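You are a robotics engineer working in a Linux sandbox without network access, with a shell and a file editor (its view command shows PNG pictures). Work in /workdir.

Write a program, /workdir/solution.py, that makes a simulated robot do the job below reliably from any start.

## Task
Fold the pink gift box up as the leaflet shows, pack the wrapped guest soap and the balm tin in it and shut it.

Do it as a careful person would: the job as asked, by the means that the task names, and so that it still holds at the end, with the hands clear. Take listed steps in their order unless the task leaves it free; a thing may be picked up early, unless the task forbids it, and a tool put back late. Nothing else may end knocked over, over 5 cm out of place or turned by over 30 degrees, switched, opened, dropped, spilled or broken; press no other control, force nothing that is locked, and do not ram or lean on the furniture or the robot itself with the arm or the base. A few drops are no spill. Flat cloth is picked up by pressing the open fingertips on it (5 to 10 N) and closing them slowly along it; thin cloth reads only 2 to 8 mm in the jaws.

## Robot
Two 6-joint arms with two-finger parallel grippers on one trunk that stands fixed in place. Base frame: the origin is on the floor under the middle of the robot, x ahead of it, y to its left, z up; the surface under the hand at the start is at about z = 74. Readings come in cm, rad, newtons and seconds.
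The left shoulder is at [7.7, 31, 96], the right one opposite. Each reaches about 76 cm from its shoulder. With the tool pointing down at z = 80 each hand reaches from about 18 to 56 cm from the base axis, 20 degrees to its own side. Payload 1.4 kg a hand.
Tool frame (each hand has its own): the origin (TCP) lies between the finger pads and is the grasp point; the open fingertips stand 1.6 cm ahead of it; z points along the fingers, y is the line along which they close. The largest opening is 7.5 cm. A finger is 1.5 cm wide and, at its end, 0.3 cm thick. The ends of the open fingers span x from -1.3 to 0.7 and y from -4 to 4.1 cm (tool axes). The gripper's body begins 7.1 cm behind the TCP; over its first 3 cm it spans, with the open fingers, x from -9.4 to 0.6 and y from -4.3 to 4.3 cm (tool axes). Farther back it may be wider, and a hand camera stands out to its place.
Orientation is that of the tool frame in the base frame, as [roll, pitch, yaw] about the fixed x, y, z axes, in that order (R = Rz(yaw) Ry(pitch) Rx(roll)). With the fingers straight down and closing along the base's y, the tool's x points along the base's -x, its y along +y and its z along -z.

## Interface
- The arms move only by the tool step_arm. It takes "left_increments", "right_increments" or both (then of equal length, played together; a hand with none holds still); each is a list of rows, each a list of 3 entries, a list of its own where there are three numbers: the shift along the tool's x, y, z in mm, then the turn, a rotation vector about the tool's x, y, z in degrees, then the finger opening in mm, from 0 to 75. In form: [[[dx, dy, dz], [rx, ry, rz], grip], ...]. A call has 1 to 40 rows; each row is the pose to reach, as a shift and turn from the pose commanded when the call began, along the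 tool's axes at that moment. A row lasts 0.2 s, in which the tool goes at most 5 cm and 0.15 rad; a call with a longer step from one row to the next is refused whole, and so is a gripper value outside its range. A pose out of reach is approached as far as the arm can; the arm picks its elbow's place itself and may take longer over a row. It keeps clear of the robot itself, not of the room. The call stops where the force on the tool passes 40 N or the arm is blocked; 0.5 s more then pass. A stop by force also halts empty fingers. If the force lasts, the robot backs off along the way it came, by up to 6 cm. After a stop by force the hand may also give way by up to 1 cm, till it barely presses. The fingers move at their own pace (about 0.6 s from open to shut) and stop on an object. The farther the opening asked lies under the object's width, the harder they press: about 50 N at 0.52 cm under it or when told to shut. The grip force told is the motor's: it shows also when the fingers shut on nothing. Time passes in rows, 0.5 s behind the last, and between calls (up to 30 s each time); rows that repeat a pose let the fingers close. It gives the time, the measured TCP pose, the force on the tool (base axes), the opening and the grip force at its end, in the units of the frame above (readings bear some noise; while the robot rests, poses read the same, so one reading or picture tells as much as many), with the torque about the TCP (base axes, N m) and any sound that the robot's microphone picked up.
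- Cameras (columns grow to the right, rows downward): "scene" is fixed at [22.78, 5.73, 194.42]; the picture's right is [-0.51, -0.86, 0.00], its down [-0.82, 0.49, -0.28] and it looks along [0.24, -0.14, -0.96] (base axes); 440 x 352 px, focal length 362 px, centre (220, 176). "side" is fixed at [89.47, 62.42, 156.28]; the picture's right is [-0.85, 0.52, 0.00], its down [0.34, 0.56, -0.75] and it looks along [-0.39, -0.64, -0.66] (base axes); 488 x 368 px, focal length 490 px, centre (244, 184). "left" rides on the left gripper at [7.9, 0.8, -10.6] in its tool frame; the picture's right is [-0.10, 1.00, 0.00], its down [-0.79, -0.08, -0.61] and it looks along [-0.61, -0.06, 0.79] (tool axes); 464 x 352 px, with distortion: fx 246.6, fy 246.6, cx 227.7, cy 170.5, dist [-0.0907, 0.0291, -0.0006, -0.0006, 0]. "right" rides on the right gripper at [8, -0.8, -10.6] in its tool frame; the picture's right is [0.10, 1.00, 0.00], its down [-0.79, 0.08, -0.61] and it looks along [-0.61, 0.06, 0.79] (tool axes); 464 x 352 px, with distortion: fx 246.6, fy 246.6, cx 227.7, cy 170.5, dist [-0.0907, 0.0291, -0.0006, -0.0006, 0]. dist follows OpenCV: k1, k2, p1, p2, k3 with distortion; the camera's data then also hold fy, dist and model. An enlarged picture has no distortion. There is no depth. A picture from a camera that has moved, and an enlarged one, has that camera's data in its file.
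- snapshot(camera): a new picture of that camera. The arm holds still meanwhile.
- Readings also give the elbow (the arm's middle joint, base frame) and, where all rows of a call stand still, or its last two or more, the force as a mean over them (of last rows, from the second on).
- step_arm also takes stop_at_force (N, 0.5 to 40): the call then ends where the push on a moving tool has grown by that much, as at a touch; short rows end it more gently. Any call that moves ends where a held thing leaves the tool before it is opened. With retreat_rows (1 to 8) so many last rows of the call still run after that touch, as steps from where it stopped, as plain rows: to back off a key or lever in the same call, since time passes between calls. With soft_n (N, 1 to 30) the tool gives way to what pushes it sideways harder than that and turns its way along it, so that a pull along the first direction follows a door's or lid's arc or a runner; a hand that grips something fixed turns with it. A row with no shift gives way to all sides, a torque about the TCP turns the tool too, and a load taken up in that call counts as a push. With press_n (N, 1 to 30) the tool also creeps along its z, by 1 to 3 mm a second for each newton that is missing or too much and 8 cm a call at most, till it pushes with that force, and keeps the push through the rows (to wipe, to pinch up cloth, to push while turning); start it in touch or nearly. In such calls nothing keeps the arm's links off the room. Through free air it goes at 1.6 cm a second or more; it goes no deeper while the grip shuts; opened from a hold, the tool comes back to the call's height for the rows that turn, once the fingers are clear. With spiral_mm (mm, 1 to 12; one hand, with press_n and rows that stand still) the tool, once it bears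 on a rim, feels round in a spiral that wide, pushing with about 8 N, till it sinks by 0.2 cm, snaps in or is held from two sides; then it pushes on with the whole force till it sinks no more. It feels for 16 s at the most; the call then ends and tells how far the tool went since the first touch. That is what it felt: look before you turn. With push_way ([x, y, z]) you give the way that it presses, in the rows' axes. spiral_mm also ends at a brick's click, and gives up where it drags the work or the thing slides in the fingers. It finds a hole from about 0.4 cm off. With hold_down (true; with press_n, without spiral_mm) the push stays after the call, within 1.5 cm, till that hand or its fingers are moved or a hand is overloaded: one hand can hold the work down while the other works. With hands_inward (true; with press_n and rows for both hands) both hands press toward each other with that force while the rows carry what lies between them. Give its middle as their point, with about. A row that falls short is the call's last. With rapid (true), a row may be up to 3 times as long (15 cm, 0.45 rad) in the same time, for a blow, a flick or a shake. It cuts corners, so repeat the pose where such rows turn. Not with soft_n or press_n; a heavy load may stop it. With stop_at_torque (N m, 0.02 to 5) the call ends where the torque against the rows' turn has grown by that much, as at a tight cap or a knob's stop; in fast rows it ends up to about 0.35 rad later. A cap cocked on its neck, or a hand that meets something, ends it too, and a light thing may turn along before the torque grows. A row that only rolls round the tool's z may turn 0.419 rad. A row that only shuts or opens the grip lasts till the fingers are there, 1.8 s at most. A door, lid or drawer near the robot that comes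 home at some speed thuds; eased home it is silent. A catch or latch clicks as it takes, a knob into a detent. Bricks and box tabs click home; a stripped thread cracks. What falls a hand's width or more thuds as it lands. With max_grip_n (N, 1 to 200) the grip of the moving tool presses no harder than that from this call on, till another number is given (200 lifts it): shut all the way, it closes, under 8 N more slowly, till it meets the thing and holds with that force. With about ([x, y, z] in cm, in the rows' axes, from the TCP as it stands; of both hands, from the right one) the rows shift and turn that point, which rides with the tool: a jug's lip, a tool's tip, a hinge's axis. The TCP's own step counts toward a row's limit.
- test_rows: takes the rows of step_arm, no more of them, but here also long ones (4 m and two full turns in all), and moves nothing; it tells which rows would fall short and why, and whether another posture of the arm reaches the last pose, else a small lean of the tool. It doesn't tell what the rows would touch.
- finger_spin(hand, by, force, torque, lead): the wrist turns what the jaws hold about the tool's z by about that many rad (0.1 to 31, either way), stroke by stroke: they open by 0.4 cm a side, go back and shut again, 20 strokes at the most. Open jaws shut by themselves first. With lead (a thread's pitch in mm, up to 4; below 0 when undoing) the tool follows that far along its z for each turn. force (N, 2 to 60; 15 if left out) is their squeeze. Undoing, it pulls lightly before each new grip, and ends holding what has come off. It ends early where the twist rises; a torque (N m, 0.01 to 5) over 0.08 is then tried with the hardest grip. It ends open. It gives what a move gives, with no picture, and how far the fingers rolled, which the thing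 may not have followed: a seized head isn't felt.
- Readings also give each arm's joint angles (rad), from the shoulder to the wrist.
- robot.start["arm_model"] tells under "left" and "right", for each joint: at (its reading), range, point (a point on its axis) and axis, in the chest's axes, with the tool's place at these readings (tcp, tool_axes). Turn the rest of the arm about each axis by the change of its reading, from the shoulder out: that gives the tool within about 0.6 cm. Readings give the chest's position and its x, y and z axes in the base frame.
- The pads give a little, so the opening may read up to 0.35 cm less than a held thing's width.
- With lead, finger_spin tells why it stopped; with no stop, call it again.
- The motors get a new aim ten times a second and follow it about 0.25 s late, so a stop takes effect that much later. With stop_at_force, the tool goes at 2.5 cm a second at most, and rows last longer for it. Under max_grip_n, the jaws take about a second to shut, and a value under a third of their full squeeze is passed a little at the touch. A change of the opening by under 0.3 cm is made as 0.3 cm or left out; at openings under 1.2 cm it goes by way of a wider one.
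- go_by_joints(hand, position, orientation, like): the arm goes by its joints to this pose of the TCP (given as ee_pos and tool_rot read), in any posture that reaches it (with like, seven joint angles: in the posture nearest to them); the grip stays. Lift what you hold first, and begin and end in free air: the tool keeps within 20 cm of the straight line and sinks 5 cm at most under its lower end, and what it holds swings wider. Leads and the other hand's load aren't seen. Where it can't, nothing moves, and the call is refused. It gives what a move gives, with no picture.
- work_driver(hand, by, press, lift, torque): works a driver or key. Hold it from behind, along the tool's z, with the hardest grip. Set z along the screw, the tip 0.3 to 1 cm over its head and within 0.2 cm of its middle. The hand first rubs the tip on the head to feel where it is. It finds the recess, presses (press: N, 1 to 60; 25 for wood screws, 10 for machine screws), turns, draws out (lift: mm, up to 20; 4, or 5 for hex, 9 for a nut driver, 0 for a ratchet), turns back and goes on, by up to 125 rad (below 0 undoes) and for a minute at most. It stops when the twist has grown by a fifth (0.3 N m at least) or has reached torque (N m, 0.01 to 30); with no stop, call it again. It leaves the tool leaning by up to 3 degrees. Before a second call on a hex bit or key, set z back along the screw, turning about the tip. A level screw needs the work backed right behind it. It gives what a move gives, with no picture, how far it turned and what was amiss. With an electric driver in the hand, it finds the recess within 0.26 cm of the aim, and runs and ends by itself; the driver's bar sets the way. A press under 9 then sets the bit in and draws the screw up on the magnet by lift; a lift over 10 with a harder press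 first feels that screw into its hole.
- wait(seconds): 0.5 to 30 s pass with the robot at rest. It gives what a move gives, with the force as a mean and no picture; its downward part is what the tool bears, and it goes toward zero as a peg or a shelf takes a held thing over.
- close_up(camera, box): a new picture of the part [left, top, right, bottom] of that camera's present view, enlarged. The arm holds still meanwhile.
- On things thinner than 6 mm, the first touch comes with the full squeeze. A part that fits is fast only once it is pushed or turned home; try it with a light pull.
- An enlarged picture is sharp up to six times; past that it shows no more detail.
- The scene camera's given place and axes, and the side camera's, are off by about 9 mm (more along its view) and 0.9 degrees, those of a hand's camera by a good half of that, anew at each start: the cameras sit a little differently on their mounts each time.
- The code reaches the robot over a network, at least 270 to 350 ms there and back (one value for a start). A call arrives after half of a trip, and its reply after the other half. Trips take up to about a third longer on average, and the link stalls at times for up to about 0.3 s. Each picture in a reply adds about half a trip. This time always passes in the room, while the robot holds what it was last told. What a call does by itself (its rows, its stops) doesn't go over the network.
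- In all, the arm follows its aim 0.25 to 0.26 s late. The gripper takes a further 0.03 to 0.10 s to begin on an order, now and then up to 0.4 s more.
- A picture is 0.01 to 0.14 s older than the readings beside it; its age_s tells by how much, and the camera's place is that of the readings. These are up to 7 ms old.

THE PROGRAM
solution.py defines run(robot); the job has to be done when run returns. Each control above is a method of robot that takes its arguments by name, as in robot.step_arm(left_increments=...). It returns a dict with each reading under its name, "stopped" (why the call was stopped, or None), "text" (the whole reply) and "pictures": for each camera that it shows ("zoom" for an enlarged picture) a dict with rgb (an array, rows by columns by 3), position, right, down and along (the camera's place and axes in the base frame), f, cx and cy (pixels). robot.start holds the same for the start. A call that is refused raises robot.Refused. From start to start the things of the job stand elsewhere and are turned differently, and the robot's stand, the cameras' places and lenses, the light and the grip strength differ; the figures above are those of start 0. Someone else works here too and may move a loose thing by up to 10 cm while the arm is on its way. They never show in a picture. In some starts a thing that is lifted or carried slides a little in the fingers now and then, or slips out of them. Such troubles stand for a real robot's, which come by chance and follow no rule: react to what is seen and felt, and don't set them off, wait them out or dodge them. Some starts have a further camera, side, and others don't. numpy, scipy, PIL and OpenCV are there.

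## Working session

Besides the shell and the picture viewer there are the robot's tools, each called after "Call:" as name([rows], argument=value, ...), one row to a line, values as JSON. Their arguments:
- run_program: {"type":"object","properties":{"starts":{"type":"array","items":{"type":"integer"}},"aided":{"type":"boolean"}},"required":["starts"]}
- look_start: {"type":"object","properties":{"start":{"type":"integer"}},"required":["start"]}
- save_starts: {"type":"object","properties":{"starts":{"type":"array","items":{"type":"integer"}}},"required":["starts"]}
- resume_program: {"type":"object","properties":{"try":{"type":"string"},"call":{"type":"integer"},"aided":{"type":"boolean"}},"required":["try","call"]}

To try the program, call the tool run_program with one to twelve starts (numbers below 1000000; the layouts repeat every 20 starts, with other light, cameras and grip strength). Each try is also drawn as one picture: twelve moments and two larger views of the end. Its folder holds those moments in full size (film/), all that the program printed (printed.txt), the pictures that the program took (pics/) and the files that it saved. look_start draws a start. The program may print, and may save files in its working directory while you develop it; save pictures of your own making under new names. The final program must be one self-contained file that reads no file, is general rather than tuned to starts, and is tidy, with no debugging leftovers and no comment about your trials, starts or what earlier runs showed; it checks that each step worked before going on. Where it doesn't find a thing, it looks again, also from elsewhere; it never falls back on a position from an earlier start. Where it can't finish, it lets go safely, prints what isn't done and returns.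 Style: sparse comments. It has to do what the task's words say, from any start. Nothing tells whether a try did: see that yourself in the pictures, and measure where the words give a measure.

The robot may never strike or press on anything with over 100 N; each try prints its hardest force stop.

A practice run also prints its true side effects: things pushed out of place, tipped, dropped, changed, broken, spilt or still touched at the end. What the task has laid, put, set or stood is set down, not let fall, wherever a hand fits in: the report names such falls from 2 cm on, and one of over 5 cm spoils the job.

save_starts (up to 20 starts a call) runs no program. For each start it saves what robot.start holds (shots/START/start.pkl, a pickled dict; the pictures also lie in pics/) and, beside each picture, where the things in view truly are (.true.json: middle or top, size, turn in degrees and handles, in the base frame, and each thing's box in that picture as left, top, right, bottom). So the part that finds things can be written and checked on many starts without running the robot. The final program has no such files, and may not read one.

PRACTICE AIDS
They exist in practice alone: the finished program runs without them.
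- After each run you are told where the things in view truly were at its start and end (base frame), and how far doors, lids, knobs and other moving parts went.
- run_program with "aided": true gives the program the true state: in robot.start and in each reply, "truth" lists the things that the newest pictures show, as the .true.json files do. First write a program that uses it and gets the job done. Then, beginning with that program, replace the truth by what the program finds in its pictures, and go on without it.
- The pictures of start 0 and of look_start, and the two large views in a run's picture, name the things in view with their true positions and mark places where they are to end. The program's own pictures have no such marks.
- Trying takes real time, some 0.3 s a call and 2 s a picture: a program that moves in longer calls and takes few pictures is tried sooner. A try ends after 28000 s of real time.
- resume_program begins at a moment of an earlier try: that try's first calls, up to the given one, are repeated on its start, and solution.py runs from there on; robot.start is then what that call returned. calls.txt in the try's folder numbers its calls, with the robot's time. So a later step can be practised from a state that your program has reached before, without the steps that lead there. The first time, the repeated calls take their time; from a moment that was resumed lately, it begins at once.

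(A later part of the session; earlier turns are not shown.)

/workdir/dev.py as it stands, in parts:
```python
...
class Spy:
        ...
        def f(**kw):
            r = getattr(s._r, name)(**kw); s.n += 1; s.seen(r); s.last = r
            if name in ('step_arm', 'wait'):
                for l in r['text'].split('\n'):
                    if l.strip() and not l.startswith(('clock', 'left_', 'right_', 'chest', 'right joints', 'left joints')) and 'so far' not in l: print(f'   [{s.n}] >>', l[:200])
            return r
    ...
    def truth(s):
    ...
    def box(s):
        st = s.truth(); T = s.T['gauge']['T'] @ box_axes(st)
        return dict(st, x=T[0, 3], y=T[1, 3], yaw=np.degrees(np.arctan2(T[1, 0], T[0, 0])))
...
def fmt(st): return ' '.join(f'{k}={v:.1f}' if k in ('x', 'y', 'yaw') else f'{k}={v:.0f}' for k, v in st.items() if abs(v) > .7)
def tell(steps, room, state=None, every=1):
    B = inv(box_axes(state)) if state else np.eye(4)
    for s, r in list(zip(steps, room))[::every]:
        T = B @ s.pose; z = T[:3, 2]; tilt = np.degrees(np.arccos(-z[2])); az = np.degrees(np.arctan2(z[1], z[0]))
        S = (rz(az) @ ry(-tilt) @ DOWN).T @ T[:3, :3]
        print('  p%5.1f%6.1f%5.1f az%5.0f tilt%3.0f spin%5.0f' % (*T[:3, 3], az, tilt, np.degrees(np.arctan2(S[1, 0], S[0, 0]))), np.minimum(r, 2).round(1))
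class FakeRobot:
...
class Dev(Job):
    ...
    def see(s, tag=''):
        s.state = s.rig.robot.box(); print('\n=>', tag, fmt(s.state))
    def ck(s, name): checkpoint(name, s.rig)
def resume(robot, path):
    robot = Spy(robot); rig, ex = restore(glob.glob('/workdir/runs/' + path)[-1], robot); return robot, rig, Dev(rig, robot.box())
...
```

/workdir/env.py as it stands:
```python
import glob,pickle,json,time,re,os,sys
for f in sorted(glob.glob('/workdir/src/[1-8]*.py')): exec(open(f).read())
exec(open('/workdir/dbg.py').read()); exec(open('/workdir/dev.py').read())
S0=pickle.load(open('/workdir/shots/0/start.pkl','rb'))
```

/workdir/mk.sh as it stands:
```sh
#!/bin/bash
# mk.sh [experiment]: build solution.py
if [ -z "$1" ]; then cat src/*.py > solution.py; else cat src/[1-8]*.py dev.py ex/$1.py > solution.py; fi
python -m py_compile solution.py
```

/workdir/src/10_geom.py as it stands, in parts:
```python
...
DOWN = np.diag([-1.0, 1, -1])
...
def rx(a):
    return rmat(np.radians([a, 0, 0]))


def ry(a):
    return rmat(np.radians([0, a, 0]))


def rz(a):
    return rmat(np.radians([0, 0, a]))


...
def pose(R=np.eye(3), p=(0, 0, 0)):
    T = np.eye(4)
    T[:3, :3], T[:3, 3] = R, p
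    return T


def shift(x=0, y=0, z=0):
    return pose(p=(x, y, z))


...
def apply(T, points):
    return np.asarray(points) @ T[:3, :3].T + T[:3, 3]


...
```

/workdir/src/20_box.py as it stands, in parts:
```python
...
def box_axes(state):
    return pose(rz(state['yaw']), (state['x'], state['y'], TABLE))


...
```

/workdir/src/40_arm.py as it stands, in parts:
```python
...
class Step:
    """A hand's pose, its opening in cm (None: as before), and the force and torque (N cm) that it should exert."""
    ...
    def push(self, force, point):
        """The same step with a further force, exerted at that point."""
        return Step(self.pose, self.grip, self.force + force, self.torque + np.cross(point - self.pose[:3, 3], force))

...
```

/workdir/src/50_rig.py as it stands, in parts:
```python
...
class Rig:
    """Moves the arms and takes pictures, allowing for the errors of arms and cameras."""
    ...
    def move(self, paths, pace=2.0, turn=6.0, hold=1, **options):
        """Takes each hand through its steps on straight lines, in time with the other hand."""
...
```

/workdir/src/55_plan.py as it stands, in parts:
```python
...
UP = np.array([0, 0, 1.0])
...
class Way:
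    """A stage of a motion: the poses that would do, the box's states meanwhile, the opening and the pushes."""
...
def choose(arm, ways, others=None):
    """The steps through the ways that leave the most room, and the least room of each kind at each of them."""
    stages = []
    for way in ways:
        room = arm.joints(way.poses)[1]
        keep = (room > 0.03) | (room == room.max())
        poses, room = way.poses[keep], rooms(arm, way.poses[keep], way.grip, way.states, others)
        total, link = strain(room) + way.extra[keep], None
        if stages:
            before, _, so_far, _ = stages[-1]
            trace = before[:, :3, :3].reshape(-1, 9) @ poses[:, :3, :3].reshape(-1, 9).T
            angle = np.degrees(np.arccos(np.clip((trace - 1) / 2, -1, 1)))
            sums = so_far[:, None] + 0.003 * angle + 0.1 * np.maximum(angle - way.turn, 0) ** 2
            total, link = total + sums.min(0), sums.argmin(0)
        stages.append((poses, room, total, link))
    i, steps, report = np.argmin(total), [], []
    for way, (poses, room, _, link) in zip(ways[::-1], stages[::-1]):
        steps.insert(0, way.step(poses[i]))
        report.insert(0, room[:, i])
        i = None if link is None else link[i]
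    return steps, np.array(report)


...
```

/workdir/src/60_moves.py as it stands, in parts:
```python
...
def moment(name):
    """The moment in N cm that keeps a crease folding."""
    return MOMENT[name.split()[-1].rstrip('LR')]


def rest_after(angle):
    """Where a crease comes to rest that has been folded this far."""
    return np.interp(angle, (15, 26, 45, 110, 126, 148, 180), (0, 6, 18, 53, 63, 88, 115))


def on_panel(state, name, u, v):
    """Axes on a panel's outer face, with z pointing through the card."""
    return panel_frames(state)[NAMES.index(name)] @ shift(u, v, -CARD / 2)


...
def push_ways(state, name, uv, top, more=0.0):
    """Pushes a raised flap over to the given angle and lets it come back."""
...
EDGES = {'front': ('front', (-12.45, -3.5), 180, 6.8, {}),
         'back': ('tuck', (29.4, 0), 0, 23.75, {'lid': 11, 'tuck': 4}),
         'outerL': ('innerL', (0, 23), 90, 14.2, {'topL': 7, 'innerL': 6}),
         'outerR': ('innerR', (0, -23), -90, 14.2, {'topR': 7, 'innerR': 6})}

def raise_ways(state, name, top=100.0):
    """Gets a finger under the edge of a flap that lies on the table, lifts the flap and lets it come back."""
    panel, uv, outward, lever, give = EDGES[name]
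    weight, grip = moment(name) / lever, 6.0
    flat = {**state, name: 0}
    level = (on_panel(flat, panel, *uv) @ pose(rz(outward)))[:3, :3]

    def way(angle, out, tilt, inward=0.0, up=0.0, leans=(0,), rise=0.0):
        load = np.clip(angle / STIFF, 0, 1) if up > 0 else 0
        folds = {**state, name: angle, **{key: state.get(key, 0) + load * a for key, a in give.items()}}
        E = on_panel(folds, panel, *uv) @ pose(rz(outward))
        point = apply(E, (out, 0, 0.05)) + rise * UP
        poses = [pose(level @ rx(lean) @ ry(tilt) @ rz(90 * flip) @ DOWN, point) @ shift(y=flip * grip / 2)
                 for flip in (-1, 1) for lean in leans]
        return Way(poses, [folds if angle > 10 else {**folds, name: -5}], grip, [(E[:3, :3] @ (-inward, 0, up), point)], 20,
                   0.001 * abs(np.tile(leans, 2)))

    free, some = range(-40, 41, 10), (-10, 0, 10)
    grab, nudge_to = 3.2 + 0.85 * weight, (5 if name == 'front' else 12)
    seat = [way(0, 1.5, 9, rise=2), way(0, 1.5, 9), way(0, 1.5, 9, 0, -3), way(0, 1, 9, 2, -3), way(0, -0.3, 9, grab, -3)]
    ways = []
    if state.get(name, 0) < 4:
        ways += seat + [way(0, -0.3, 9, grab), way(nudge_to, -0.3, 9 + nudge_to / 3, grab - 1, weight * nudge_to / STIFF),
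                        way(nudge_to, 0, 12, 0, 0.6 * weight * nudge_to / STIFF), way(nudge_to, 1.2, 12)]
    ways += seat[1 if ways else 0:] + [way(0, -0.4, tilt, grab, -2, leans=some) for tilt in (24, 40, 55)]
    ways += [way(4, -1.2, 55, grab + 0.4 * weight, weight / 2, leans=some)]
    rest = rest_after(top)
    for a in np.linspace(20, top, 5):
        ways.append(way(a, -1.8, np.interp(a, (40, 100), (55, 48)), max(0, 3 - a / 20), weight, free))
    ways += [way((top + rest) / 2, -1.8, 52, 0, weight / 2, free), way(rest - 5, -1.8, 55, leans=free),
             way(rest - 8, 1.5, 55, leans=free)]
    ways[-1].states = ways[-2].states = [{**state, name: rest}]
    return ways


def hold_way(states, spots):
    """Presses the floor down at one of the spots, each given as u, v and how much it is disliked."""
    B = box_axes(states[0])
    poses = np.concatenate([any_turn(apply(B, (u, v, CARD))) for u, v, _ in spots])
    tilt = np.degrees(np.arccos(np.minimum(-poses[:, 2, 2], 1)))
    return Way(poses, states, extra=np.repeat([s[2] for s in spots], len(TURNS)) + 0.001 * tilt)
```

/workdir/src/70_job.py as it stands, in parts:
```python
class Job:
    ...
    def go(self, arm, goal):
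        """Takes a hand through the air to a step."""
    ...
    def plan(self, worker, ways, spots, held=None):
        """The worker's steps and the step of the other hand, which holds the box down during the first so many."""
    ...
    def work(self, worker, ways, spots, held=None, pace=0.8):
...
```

View /workdir/runs/034_start4/film.png

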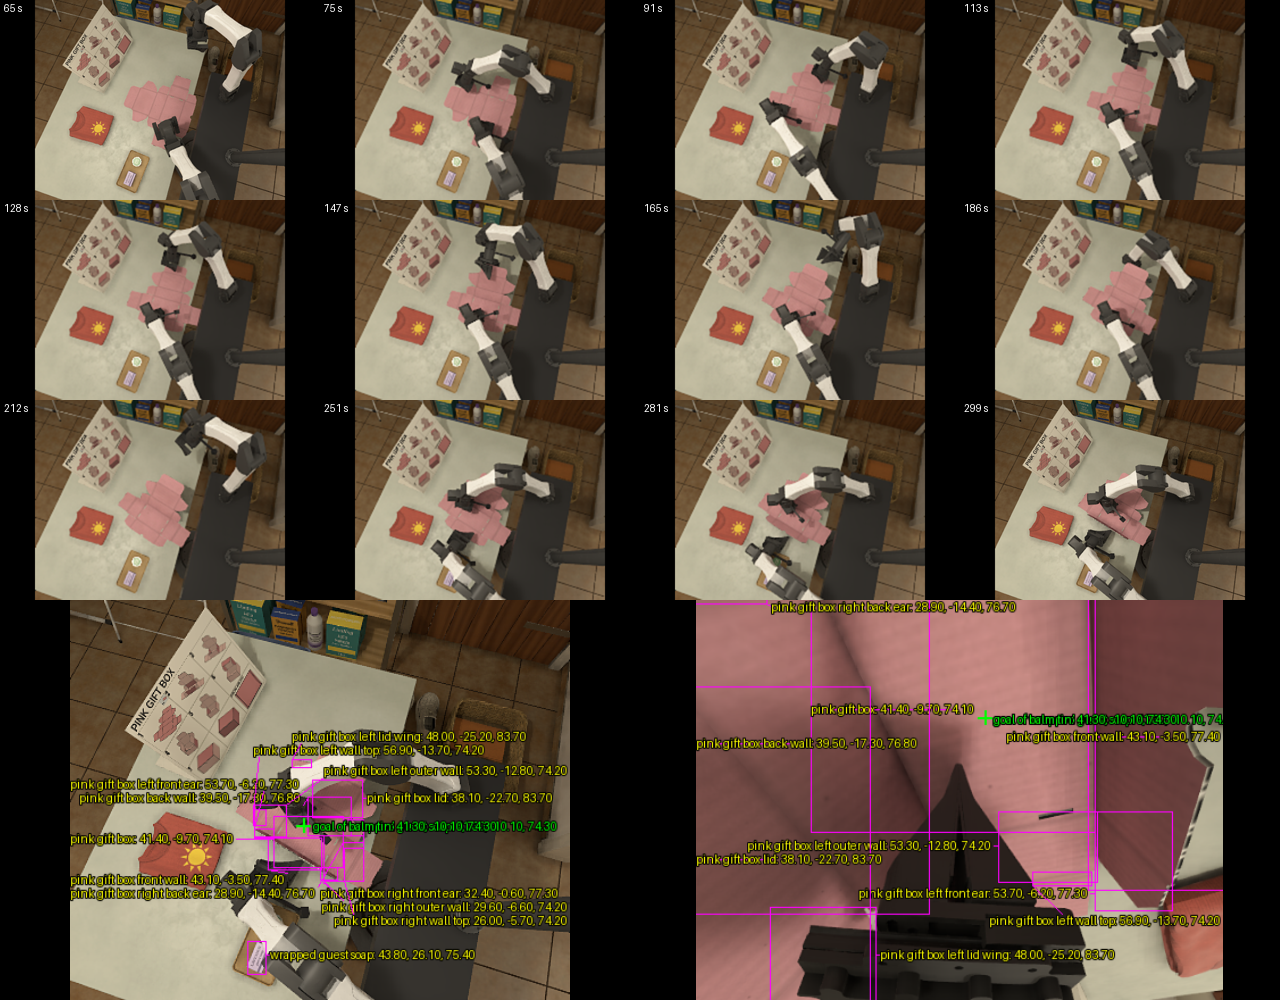

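```bash
cd /workdir && python - <<'E'
s=open('src/60_moves.py').read()
a=s.index("def raise_ways"); b=s.index("def hold_way")
s=s[:a]+'''def raise_ways(state, name, top=100.0):
    """Gets a finger under the edge of a flap that lies on the table, lifts the flap and lets it come back."""
    panel, uv, outward, lever, give = EDGES[name]
    weight, grip = moment(name) / lever, 6.0
    level = (on_panel({**state, name: 0}, panel, *uv) @ pose(rz(outward)))[:3, :3]

    def way(angle, out, tilts, inward=0.0, up=0.0, leans=(0,), rise=0.0):
        load = max(0, up / weight)
        folds = {**state, name: angle, **{key: state.get(key, 0) + load * a for key, a in give.items()}}
        E = on_panel(folds, panel, *uv) @ pose(rz(outward))
        point = apply(E, (out, 0, 0.05)) + rise * UP
        turns = [(flip, lean, tilt) for flip in (-1, 1) for lean in leans for tilt in np.atleast_1d(tilts)]
        poses = [pose(level @ rx(lean) @ ry(tilt) @ rz(90 * flip) @ DOWN, point) @ shift(y=flip * grip / 2)
                 for flip, lean, tilt in turns]
        return Way(poses, [folds if angle > 10 else {**folds, name: -5}], grip,
                   [(E[:3, :3] @ (-inward, 0, up), point)], 20, [0.001 * (abs(lean) - tilt) for _, lean, tilt in turns])

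    free, some, steep = range(-40, 41, 10), (-10, 0, 10), (55,) if name == 'front' else (46, 54)
    grab = 3.2 + 0.85 * weight
    seat = [way(0, 1.5, 9, rise=2), way(0, 1.5, 9), way(0, 1.5, 9, 0, -3), way(0, 1, 9, 2, -3), way(0, -0.3, 9, grab, -3)]
    ways = []
    if state.get(name, 0) < 4:
        ways += seat + [way(0, -0.3, 9, grab), way(6, -0.3, 11, grab - 1, 0.4 * weight),
                        way(6, 0, 12, 0, 0.3 * weight), way(6, 1.2, 12)]
    ways += seat[1 if ways else 0:] + [way(0, -0.4, tilts, grab, -2, some) for tilts in (24, 38, steep)]
    ways += [way(4, -1.2, steep, grab + 0.4 * weight, weight / 2, some)]
    rest = rest_after(top)
    for a in np.linspace(20, top, 5):
        ways.append(way(a, -1.8, (38, 46, 54), 0.7 * weight * max(0, 1.3 - a / 60), weight, free))
    ways += [way((top + rest) / 2, -1.8, (38, 46, 54), 0, weight / 2, free),
             way(rest - 3, -1.8, (30, 38, 46, 54), leans=free), way(rest - 3, 1.5, (30, 38, 46, 54), leans=free)]
    ways[-1].states = ways[-2].states = [{**state, name: rest}]
    return ways


'''+s[b:]
open('src/60_moves.py','w').write(s)
s=open('src/55_plan.py').read()
s=s.replace('''        keep = (room > 0.03) | (room == room.max())
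''','''        keep = (room > 0.03) | (len(room) < 100) | (room == room.max())
''')
open('src/55_plan.py','w').write(s)
E
cat > t14.py <<'E'
exec(open('env.py').read())
rig=Rig(FakeRobot(S0)); L,R=rig.arms
def scan(w,f,xs,ys,yaws,**folds):
    print('     '+''.join('%18s'%('yaw %d'%a) for a in yaws))
    for x in xs:
        print('x=%d '%x,end='')
        for yaw in yaws:
            print(' |',end='')
            for y in ys:
                _,r=choose(w,f(dict(folds,x=x,y=y,yaw=yaw))); print('%4d'%(10*min(r[:,:2].min(),2)),end='')
        print()
if __name__=='__main__':
  scan(R,lambda s:raise_ways(s,'back'),(32,37,42),(-8,-14,-20,-26),(-80,-95,-110,-125))
  scan(L,lambda s:raise_ways(s,'front'),(32,37,42),(-8,-14,-20,-26),(-65,-80,-95,-110))
  scan(L,lambda s:raise_ways(s,'outerL'),(32,37,42),(-14,-20,-26,-32),(20,0,-20,-40))
  scan(R,lambda s:raise_ways(s,'outerR'),(32,37,42),(-8,-14,-20,-26),(20,0,-20,-40))
E
python t14.py
```

```text
                yaw -80           yaw -95          yaw -110          yaw -125
x=32  |  14   8   0  -5 |   6   4   9   2 |  -9  -9  -7   8 | -14  -9  -9  -5
x=37  |  12   3  -8 -10 |   9   8   9   0 |  -1   0   1  13 |  -9  -9  -9  -5
x=42  |   6  -9 -15 -18 |   8  11   7  -7 |  14  10   6  13 |  -9  -9  -3   0
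                yaw -65           yaw -80           yaw -95          yaw -110
x=32  |  -9  -9  -9  -9 |  -3  -3  -2  -2 |   6   6   6   6 |  18  18  15  -3
x=37  |   0   0   0   0 |  11  11  11   8 |  20  20  13  -4 |  20  18   1 -15
x=42  |  10  10  10   0 |  20  20   9   5 |  20  15   0  -8 |  16   3 -12 -22
                 yaw 20             yaw 0           yaw -20           yaw -40
x=32  |  -7  -7  -7  -7 |  15  15  15  15 |  20  19   4 -12 |  -2 -15 -29 -46
x=37  |   5   5   5   5 |  20  20  20   3 |  12   3 -10 -24 | -22 -31 -64 -61
x=42  |  14  14  14  12 |  20  19   5 -10 |  -2 -13 -26 -27 | -37 -37 -41 -78
                 yaw 20             yaw 0           yaw -20           yaw -40
x=32  |  13  11   3  -6 |  14  11   5  10 |  -9  -9  -9  -7 | -15 -12  -9  -9
x=37  |  11   4  -6  -9 |  12  10  13   7 |   5   5   6   8 |  -9  -9  -9  -9
x=42  |   1 -10 -16 -17 |  13   6  11   1 |  14  14  12   9 |  -3  -3  -3  -1
```

```bash
cd /workdir && cat > ex/e16.py <<'E'
def run(robot):
    robot,rig,job=resume(robot,'015_start4/ck_drag.pkl'); L,R=rig.arms
    job.rest(R)
    job.watch=('back','lid','tuck')
    job.work(R,raise_ways(job.state,'back'),[(0,0,0),(-2,0,0),(-3.5,0,0.02)]); job.see(); job.ck('b1')
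    if job.state['back']<30: return
    job.work(R,push_ways(job.state,'back',(10.9,0),148,12),[(-2,0,0),(-3,0,0.02),(-2,5,0.02),(-2,-5,0.02)]); job.see(); job.ck('b2')
    job.rest(R); job.watch=('front',)
    job.work(L,raise_ways(job.state,'front'),[(u,v,0) for u in (-2,0,2) for v in (-4,0,4)]); job.see(); job.ck('f1')
    if job.state['front']<30: return
    job.work(L,push_ways(job.state,'front',(-10.9,-3),148,12),[(u,v,0) for u in (1.5,3) for v in (-5,-2,2)]); job.see(); job.ck('f2')
E
./mk.sh e16
```

```text
(no output)
```

Call:
resume_program(try="015_start4", call=45, aided=true)

```text
start 4: the program ran to its end; ended at 250 s after 73 calls; force stops 0; side effects: none; picture: runs/035_start4/film.png
truly, at the start (base frame, cm): pink gift box middle [32.2, -17.3, 74.1], turned -93.0 degrees; wrapped guest soap middle [43.8, 26.1, 75.4], turned -95.0 degrees; pink gift box inside top [32.6, -17.4, 74.3], turned -93.0 degrees; balm tin middle [43.0, 16.8, 75.3], turned -95.0 degrees; pink gift box back wall middle [41.2, -17.8, 74.1], turned to -0.0 degrees (shut 90.0, open 0.0); pink gift box left inner wall middle [33.1, 2.3, 74.1], turned to 0.0 degrees (shut 90.0, open 0.0); pink gift box left wall top middle [32.9, -1.4, 74.1], turned to 0.0 degrees (shut 90.0, open 0.0); pink gift box left back ear middle [41.6, -6.8, 74.1], turned to 0.0 degrees (shut 90.0, open 0.0); pink gift box left outer wall middle [32.7, -5.1, 74.1], turned to -0.0 degrees (shut 90.0, open 0.0); pink gift box front wall middle [23.1, -16.9, 74.1], turned to -0.0 degrees (shut 90.0, open 0.0); pink gift box right back ear middle [40.5, -28.8, 74.1], turned to 0.0 degrees (shut 90.0, open 0.0); pink gift box right outer wall middle [31.6, -29.6, 74.1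], turned to -0.0 degrees (shut 90.0, open 0.0); pink gift box lid middle [50.1, -18.2, 74.1], turned to -0.0 degrees (shut 90.0, open 0.0); pink gift box left front ear middle [23.8, -5.9, 74.1], turned to -0.0 degrees (shut 90.0, open 0.0); pink gift box left lid wing middle [50.6, -8.0, 74.1], turned to 0.0 degrees (shut 90.0, open 0.0); bamboo tray middle [43.4, 22.0, 74.6], turned -95.0 degrees
truly, at the end (base frame, cm): pink gift box middle [37.0, -18.3, 74.1], turned -175.0 degrees; wrapped guest soap middle [43.8, 26.1, 75.4], turned -95.0 degrees; pink gift box inside top [37.0, -18.7, 74.3], turned -175.0 degrees; balm tin middle [43.0, 16.8, 75.3], turned -95.0 degrees; pink gift box back wall middle [37.6, -25.1, 77.3], turned to 69.1 degrees (shut 90.0, open 0.0); pink gift box left back ear middle [48.6, -24.2, 77.1], turned to -4.2 degrees (shut 90.0, open 0.0); pink gift box left outer wall middle [49.2, -17.1, 74.2], turned to 0.1 degrees (shut 90.0, open 0.0); pink gift box front wall middle [36.1, -9.3, 74.2], turned to 0.8 degrees (shut 90.0, open 0.0); pink gift box lid middle [37.9, -28.3, 85.6], turned to -0.6 degrees (shut 90.0, open 0.0); pink gift box right front ear middle [25.2, -10.4, 74.2], turned to 0.1 degrees (shut 90.0, open 0.0); pink gift box left wall top middle [52.9, -16.8, 74.2], turned to -0.0 degrees (shut 90.0, open 0.0); pink gift box left lid wing middle [48.1, -27.3, 85.6], turned to 0.5 degrees (shut 90.0, open 0.0); pink gift box left front ear middle [47.1, -8.4, 74.2], turned to 0.0 degrees (shut 90.0, open 0.0); pink gift box right back ear middle [26.7, -26.3, 77.1], turned to -4.2 degrees (shut 90.0, open 0.0); pink gift box left inner wall middle [56.6, -16.4, 74.2], turned to -0.0 degrees (shut 90.0, open 0.0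); pink gift box right outer wall middle [24.8, -19.4, 74.2], turned to 0.3 degrees (shut 90.0, open 0.0)
truly, parts that move: pink gift box back wall turns from 90 (shut) to 0 (open) degrees: -0 at the start, -0 to 143.1 on the way, 69.1 at the end; pink gift box left inner wall turns from 90 (shut) to 0 (open) degrees: 0 at the start, 0 to 0 on the way, -0 at the end; pink gift box left wall top turns from 90 (shut) to 0 (open) degrees: 0 at the start, 0 to 0 on the way, -0 at the end; pink gift box left back ear turns from 90 (shut) to 0 (open) degrees: 0 at the start, -15.8 to 0.1 on the way, -4.2 at the end; pink gift box left outer wall turns from 90 (shut) to 0 (open) degrees: -0 at the start, -0 to 0.4 on the way, 0.1 at the end; pink gift box front wall turns from 90 (shut) to 0 (open) degrees: -0 at the start, -0 to 1.6 on the way, 0.8 at the end; pink gift box right back ear turns from 90 (shut) to 0 (open) degrees: 0 at the start, -15.8 to 0.1 on the way, -4.2 at the end; pink gift box right outer wall turns from 90 (shut) to 0 (open) degrees: -0 at the start, -0 to 0.3 on the way, 0.3 at the end
room [0.6 2.7 0.5 2. ] hold [2.2 3.9 2.  1.7]
1:0.0/-0.0/0.1 2:0.0/-0.0/0.1 3:0.0/-0.0/0.1 4:0.0/-0.0/0.1 5:-0.0/0.0/0.1 6:4.4/4.7/1.2 7:-0.0/0.0/1.0 8:-0.0/0.0/1.0 9:-0.0/0.0/1.0 10:-0.0/0.0/1.0 11:-0.0/0.0/1.0 12:-0.0/-0.0/1.0 13:0.0/0.2/1.0 14:0.5/0.7/1.0 15:0.8/1.0/1.0 16:5.0/6.0/2.4 17:18/14/5.3 18:37/14/5.2 19:58/12/4.6 20:80/11/3.9 21:101/10/3.6 22:75/4.6/2.2 23:45/0.9/1.4 24:45/0.8/1.4 
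=>  x=37.6 y=-17.1 yaw=-88.7 back=44 lid=1 wingR=1 tuck=1
## checkpoint b1 call 74 t=155
room [1.3 2.5 0.8 2. ] hold [3.7 3.3 2.  1.5]
1:44/0.7/1.4 2:76/0.2/1.3(-1.1,-0.2,1.4) 3:88/0.2/1.3(-1.0,-0.4,0.9) 4:100/0.2/1.3(-0.7,-0.5,0.3) 5:115/0.2/1.3 6:132/-1.4/0.5    [84] >> the left forearm leant on something, up to 6 N
7:143/-14/-3.9    [85] >> the left forearm leant on something, up to 4 N
8:130/-0.7/-1.4(-0.3,-0.5,-0.4) 9:111/-0.7/-1.4 10:89/-0.7/-1.4 11:76/-0.7/-1.4 
=>  x=37.6 y=-17.0 yaw=-88.7 back=75 back earL=-4 back earR=-4 wingR=1 tuck=-1
## checkpoint b2 call 89 t=192
room [2.5 2.  1.  2. ] hold [1.7 4.6 1.5 1.5]
1:0.2 2:0.2 3:0.2 4:0.0 5:0.5 6:0.8 7:1.1 8:1.1(-0.4,-0.3,-0.7) 9:1.1 10:1.1 11:1.1 12:0.1 13:0.6 14:1.1 15:1.6 16:0.8(2.3,0.1,2.1) 17:0.8(2.6,0.6,2.4) 18:0.8(1.8,0.4,1.8) 19:0.8(1.5,0.0,1.4) 20:0.8(1.4,0.1,1.7) 21:0.8(1.0,-0.0,1.1) 22:0.8(0.7,0.1,0.3) 23:0.8 24:0.8 
=>  x=37.6 y=-17.8 yaw=-84.0 back=69 back earL=-4 front=1 back earR=-4 wingR=1 tuck=-1
## checkpoint f1 call 118 t=249
```

```bash
cd /workdir && head -c 700 $(ls -d runs/* | tail -1)/printed.txt
```

```text
room [0.6 2.7 0.5 2. ] hold [2.2 3.9 2.  1.7]
1:0.0/-0.0/0.1 2:0.0/-0.0/0.1 3:0.0/-0.0/0.1 4:0.0/-0.0/0.1 5:-0.0/0.0/0.1 6:4.4/4.7/1.2 7:-0.0/0.0/1.0 8:-0.0/0.0/1.0 9:-0.0/0.0/1.0 10:-0.0/0.0/1.0 11:-0.0/0.0/1.0 12:-0.0/-0.0/1.0 13:0.0/0.2/1.0 14:0.5/0.7/1.0 15:0.8/1.0/1.0 16:5.0/6.0/2.4 17:18/14/5.3 18:37/14/5.2 19:58/12/4.6 20:80/11/3.9 21:101/10/3.6 22:75/4.6/2.2 23:45/0.9/1.4 24:45/0.8/1.4 
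=>  x=37.6 y=-17.1 yaw=-88.7 back=44 lid=1 wingR=1 tuck=1
## checkpoint b1 call 74 t=155
room [1.3 2.5 0.8 2. ] hold [3.7 3.3 2.  1.5]
1:44/0.7/1.4 2:76/0.2/1.3(-1.1,-0.2,1.4) 3:88/0.2/1.3(-1.0,-0.4,0.9) 4:100/0.2/1.3(-0.7,-0.5,0.3) 5:115/0.2/1.3 6:132/-1.4/0.5    [84] >> the left forearm leant on som
```

```bash
cd /workdir && cat > ex/e17.py <<'E'
def run(robot):
    robot,rig,job=resume(robot,'035_start4/ck_b2.pkl'); L,R=rig.arms
    job.rest(R); st=job.state; grip=6
    ways=raise_ways(st,'front'); steps,hold,room=job.plan(L,ways[:16],[(u,v,0) for u in (-2,0) for v in (-4,0)]); tell([hold,steps[0]],room[[-1,0]],st)
    point=hold.pose[:3,3]; above=Step(shift(z=2.5)@hold.pose,0); job.go(R,above); rig.move({R:[hold,hold.push(-17*UP,point)]},pace=.8)
    job.go(L,steps[0]); job.ck('hold')
    def attempt(v,tilt,down,grab,slow):
        st=robot.box(); E=box_axes(st)@shift(-12.45,v)@pose(rz(180)); out=[]
        def S(x,z,t,i=0,up=0):
            p=apply(E,(x,0,z)); return Step(pose(E[:3,:3]@ry(t)@rz(-90)@DOWN,p)@shift(y=-grip/2),grip).push(E[:3,:3]@(-i,0,up),p)
        def M(*ss,pace=.8):
            rig.move({L:list(ss),R:[hold.push(-17*UP-.5*s.force*(1,1,0),point) for s in ss]},pace=pace,hold=0); out.append('%.1f'%robot.truth()['front'])
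        M(S(1.5,1,9),S(1.5,.05,9),S(1.5,.05,9,0,-3),S(1,.05,9,2,-3),S(-.3,.05,9,6,-3))
        M(S(-.3,.05,9,6),S(-.3,.8,11,6,2.5))
        M(S(0,.8,11,0,1),S(1.2,.8,11),S(1.5,.05,tilt),S(1.5,.05,tilt,0,-down))
        if slow: M(S(1,.05,tilt,.6*down,-down),S(-.8,.05,tilt,.6*down+1,-down),pace=.2)
        M(S(-.3,.05,tilt,grab,-down),pace=.8)
        M(S(-.4,.05,30,7,-2)); M(S(-.4,.1,55,7,-2)); M(S(-.6,.2,55,8,-1))
        M(S(0,.3,55),S(2,1,40),S(2,1,9))
        print((v,tilt,down,grab,slow),' '.join(out),fmt(robot.box())[:24])
    for a in ((-3.5,9,3,7,0),(-3.5,9,3,7,1),(-3.5,9,6,8,1),(-3.5,3,3,7,1),(-3.5,15,3,7,1),(-3.5,9,3,12,1),(-3.5,22,3,7,1),(-5,9,3,7,0),(-5,9,3,7,1),(-5,9,6,8,1),(-5,3,3,7,1),(-5,15,3,7,1),(-5,9,3,12,1)):
        attempt(*a)
E
./mk.sh e17
```

```text
(no output)
```

Call:
resume_program(try="035_start4", call=89, aided=true)

```text
start 4: the program ran to its end; ended at 472 s after 120 calls; force stops 6, the hardest at 41 N; side effects: gift box is still touched; picture: runs/036_start4/film.png
truly, at the start (base frame, cm): pink gift box middle [32.2, -17.3, 74.1], turned -93.0 degrees; wrapped guest soap middle [43.8, 26.1, 75.4], turned -95.0 degrees; pink gift box inside top [32.6, -17.4, 74.3], turned -93.0 degrees; balm tin middle [43.0, 16.8, 75.3], turned -95.0 degrees; pink gift box back wall middle [41.2, -17.8, 74.1], turned to -0.0 degrees (shut 90.0, open 0.0); pink gift box left inner wall middle [33.1, 2.3, 74.1], turned to 0.0 degrees (shut 90.0, open 0.0); pink gift box left wall top middle [32.9, -1.4, 74.1], turned to 0.0 degrees (shut 90.0, open 0.0); pink gift box left back ear middle [41.6, -6.8, 74.1], turned to 0.0 degrees (shut 90.0, open 0.0); pink gift box left outer wall middle [32.7, -5.1, 74.1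], turned to -0.0 degrees (shut 90.0, open 0.0); pink gift box front wall middle [23.1, -16.9, 74.1], turned to -0.0 degrees (shut 90.0, open 0.0); pink gift box right back ear middle [40.5, -28.8, 74.1], turned to 0.0 degrees (shut 90.0, open 0.0); pink gift box right outer wall middle [31.6, -29.6, 74.1], turned to -0.0 degrees (shut 90.0, open 0.0); pink gift box lid middle [50.1, -18.2, 74.1], turned to -0.0 degrees (shut 90.0, open 0.0); pink gift box left front ear middle [23.8, -5.9, 74.1], turned to -0.0 degrees (shut 90.0, open 0.0); pink gift box left lid wing middle [50.6, -8.0, 74.1], turned to 0.0 degrees (shut 90.0, open 0.0); bamboo tray middle [43.4, 22.0, 74.6], turned -95.0 degrees
truly, at the end (base frame, cm): pink gift box middle [36.4, -19.1, 74.1], turned 178.0 degrees; wrapped guest soap middle [43.8, 26.1, 75.4], turned -95.0 degrees; pink gift box inside top [36.4, -19.5, 74.3], turned 178.0 degrees; balm tin middle [43.0, 16.8, 75.3], turned -95.0 degrees; pink gift box front wall middle [36.7, -10.1, 74.2], turned to 1.1 degrees (shut 90.0, open 0.0); pink gift box right front ear middle [25.7, -9.8, 74.2], turned to 0.1 degrees (shut 90.0, open 0.0); pink gift box right outer wall middle [24.2, -18.7, 74.2], turned to 0.0 degrees (shut 90.0, open 0.0); pink gift box back wall middle [36.2, -26.1, 77.3], turned to 65.2 degrees (shut 90.0, open 0.0); pink gift box right back ear middle [25.2, -25.9, 77.0], turned to -4.0 degrees (shut 90.0, open 0.0); pink gift box right wall top middle [20.5, -18.6, 74.2], turned to -0.1 degrees (shut 90.0, open 0.0); pink gift box right inner wall middle [16.8, -18.5, 74.1], turned to -0.1 degrees (shut 90.0, open 0.0); pink gift box left front ear middle [47.7, -10.5, 74.2], turned to 0.0 degrees (shut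 90.0, open 0.0); pink gift box lid middle [36.1, -29.9, 85.3], turned to -0.5 degrees (shut 90.0, open 0.0); pink gift box right lid wing middle [25.9, -29.6, 85.3], turned to 0.6 degrees (shut 90.0, open 0.0); pink gift box left outer wall middle [48.7, -19.4, 74.2], turned to 0.2 degrees (shut 90.0, open 0.0); pink gift box left back ear middle [47.2, -26.6, 77.0], turned to -4.0 degrees (shut 90.0, open 0.0)
truly, parts that move: pink gift box back wall turns from 90 (shut) to 0 (open) degrees: -0 at the start, -0 to 143.1 on the way, 65.2 at the end; pink gift box left inner wall turns from 90 (shut) to 0 (open) degrees: 0 at the start, 0 to 0 on the way, 0 at the end; pink gift box left wall top turns from 90 (shut) to 0 (open) degrees: 0 at the start, 0 to 0 on the way, 0 at the end; pink gift box left back ear turns from 90 (shut) to 0 (open) degrees: 0 at the start, -15.8 to 0.1 on the way, -4 at the end; pink gift box left outer wall turns from 90 (shut) to 0 (open) degrees: -0 at the start, -0 to 0.5 on the way, 0.2 at the end; pink gift box front wall turns from 90 (shut) to 0 (open) degrees: -0 at the start, -0 to 10.5 on the way, 1.1 at the end; pink gift box right back ear turns from 90 (shut) to 0 (open) degrees: 0 at the start, -15.8 to 0.1 on the way, -4 at the end; pink gift box right outer wall turns from 90 (shut) to 0 (open) degrees: -0 at the start, -0 to 0.3 on the way, 0 at the end
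 and 0.017 rad)
   [184] >> left hand out of reach, approached as far as the arm can: row 5 (row 5: the arm would meet the other arm; short by 0.5 cm and 0.017 rad)
   [185] >> right hand out of reach, approached as far as the arm can: row 1 (row 1: the arm would meet the other arm; short by 0.3 cm and 0.017 rad)
   [186] >> right hand out of reach, approached as far as the arm can: row 5 (row 5: the arm would meet the other arm; short by 0.5 cm and 0.017 rad)
   [187] >> left hand out of reach, approached as far as the arm can: row 1 (row 1: the arm would meet the other arm; short by 0.5 cm and 0.017 rad)
(-5, 3, 3, 7, 1) 0.0 0.0 0.0 0.0 0.0 0.8 1.5 1.5 1.3 x=37.2 y=-18.3 yaw=-91.5
   [192] >> left hand out of reach, approached as far as the arm can: row 8 (row 8: the arm would meet the other arm; short by 1.5 cm and 0.035 rad)
   [192] >> right hand out of reach, approached as far as the arm can: row 8 (row 8: the arm would meet the other arm; short by 0.3 cm and 0.017 rad)
   [193] >> left hand out of reach, approached as far as the arm can: row 2 (row 2: the arm would meet the other arm; short by 0.6 cm and 0.017 rad)
   [196] >> left hand out of reach, approached as far as the arm can: row 1 (row 1: the arm would meet the other arm; short by 1.4 cm and 0.052 rad)
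   [197] >> stopped in row 2 (left hand): the arm was blocked (hand on something outside); the commanded pose is now the measured one
(-5, 15, 3, 7, 1) 1.3 1.3 1.7 1.5 1.5 1.3 1.2 1.1 1.0 x=37.1 y=-18.6 yaw=-91.1
   [201] >> left hand out of reach, approached as far as the arm can: row 9 (row 9: the arm would meet the other arm; short by 2.1 cm and 0.052 rad)
   [201] >> right hand out of reach, approached as far as the arm can: row 9 (row 9: the arm would meet the other arm; short by 0.4 cm and 0.017 rad)
   [202] >> left hand out of reach, approached as far as the arm can: row 1 (row 1: the arm would meet the other arm; short by 0.4 cm and 0.017 rad)
   [204] >> left hand out of reach, approached as far as the arm can: row 10 (row 10: the arm would meet the other arm; short by 0.3 cm and 0.0 rad)
   [205] >> left hand out of reach, approached as far as the arm can: row 1 (row 1: the arm would meet the other arm; short by 0.4 cm and 0.017 rad)
   [205] >> stopped in row 2 (right hand): the force on the tool passed its limit at 40 N (the readings are from after the stop); the commanded pose is now the measured one
(-5, 9, 3, 12, 1) 1.0 1.0 1.3 1.1 1.1 1.7 9.4 9.4 1.1 x=37.0 y=-18.6 yaw=-91.1
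```

```bash
cd /workdir && cut -c1-150 runs/036_start4/printed.txt | awk '/>>/{n++; if(n>8) next} {print}'
```

```text
  p -0.0  -4.0  0.3 az  149 tilt 12 spin   60 [2.  1.6 1.3 1.2]
  p-11.0  -3.5  2.5 az   -0 tilt  9 spin  -90 [2. 2. 2. 2.]
## checkpoint hold call 94 t=215
(-3.5, 9, 3, 7, 0) 0.0 3.3 0.8 0.8 1.6 5.6 7.3 1.0 x=37.6 y=-17.1 yaw=-88.7
(-3.5, 9, 3, 7, 1) 0.9 4.1 0.7 0.7 0.5 1.4 5.8 8.5 1.0 x=37.6 y=-17.1 yaw=-88.8
   [116] >> left hand out of reach, approached as far as the arm can: row 1 (row 1: the arm would meet the other arm; short by 0.8 cm and 0.035 rad)
   [118] >> stopped in row 5 (right hand): the force on the tool passed its limit at 40 N (the readings are from after the stop); the commanded pose i
(-3.5, 9, 6, 8, 1) 1.0 4.2 0.9 0.9 0.9 1.5 1.1 0.6 0.6 x=37.7 y=-17.8 yaw=-90.1
   [121] >> stopped in row 9 (left hand): the arm was blocked (hand on something outside); the commanded pose is now the measured one
   [122] >> left hand out of reach, approached as far as the arm can: row 5 (row 5: the arm would meet the other arm; short by 0.3 cm and 0.017 rad)
   [124] >> stopped in row 4 (left hand): the arm was blocked (hand on something outside); the commanded pose is now the measured one
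   [125] >> stopped in row 1 (left hand): the arm was blocked (hand on something outside); the commanded pose is now the measured one
(-3.5, 3, 3, 7, 1) 0.5 0.8 0.5 0.5 0.5 1.0 1.7 1.7 1.3 x=37.7 y=-17.8 yaw=-90.1
   [130] >> left hand out of reach, approached as far as the arm can: row 8 (row 8: the arm would meet the other arm; short by 0.7 cm and 0.017 rad)
   [131] >> left hand out of reach, approached as far as the arm can: row 1 (row 1: the arm would meet the other arm; short by 0.4 cm and 0.017 rad)
(-3.5, 15, 3, 7, 1) 0.3 0.3 0.5 0.3 0.3 0.8 1.6 1.5 1.3 x=37.7 y=-17.8 yaw=-90.2
(-3.5, 9, 3, 12, 1) 1.2 1.2 1.3 1.3 1.3 2.0 2.2 9.9 1.0 x=37.5 y=-17.9 yaw=-90.6
(-3.5, 22, 3, 7, 1) 0.8 0.8 1.5 1.3 1.3 1.3 8.1 10.5 1.0 x=37.5 y=-18.1 yaw=-90.4
(-5, 9, 3, 7, 0) 0.9 0.9 1.2 1.2 1.7 8.5 10.2 1.1 x=37.5 y=-18.1 yaw=-90.6
(-5, 9, 3, 7, 1) 1.0 0.9 1.3 1.0 1.0 1.8 1.5 9.7 1.0 x=37.2 y=-18.0 yaw=-90.8
(-5, 9, 6, 8, 1) 1.0 1.0 1.1 0.0 0.0 0.8 1.2 0.0 0.0 x=37.2 y=-18.3 yaw=-91.3
(-5, 3, 3, 7, 1) 0.0 0.0 0.0 0.0 0.0 0.8 1.5 1.5 1.3 x=37.2 y=-18.3 yaw=-91.5
(-5, 15, 3, 7, 1) 1.3 1.3 1.7 1.5 1.5 1.3 1.2 1.1 1.0 x=37.1 y=-18.6 yaw=-91.1
(-5, 9, 3, 12, 1) 1.0 1.0 1.3 1.1 1.1 1.7 9.4 9.4 1.1 x=37.0 y=-18.6 yaw=-91.1
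```

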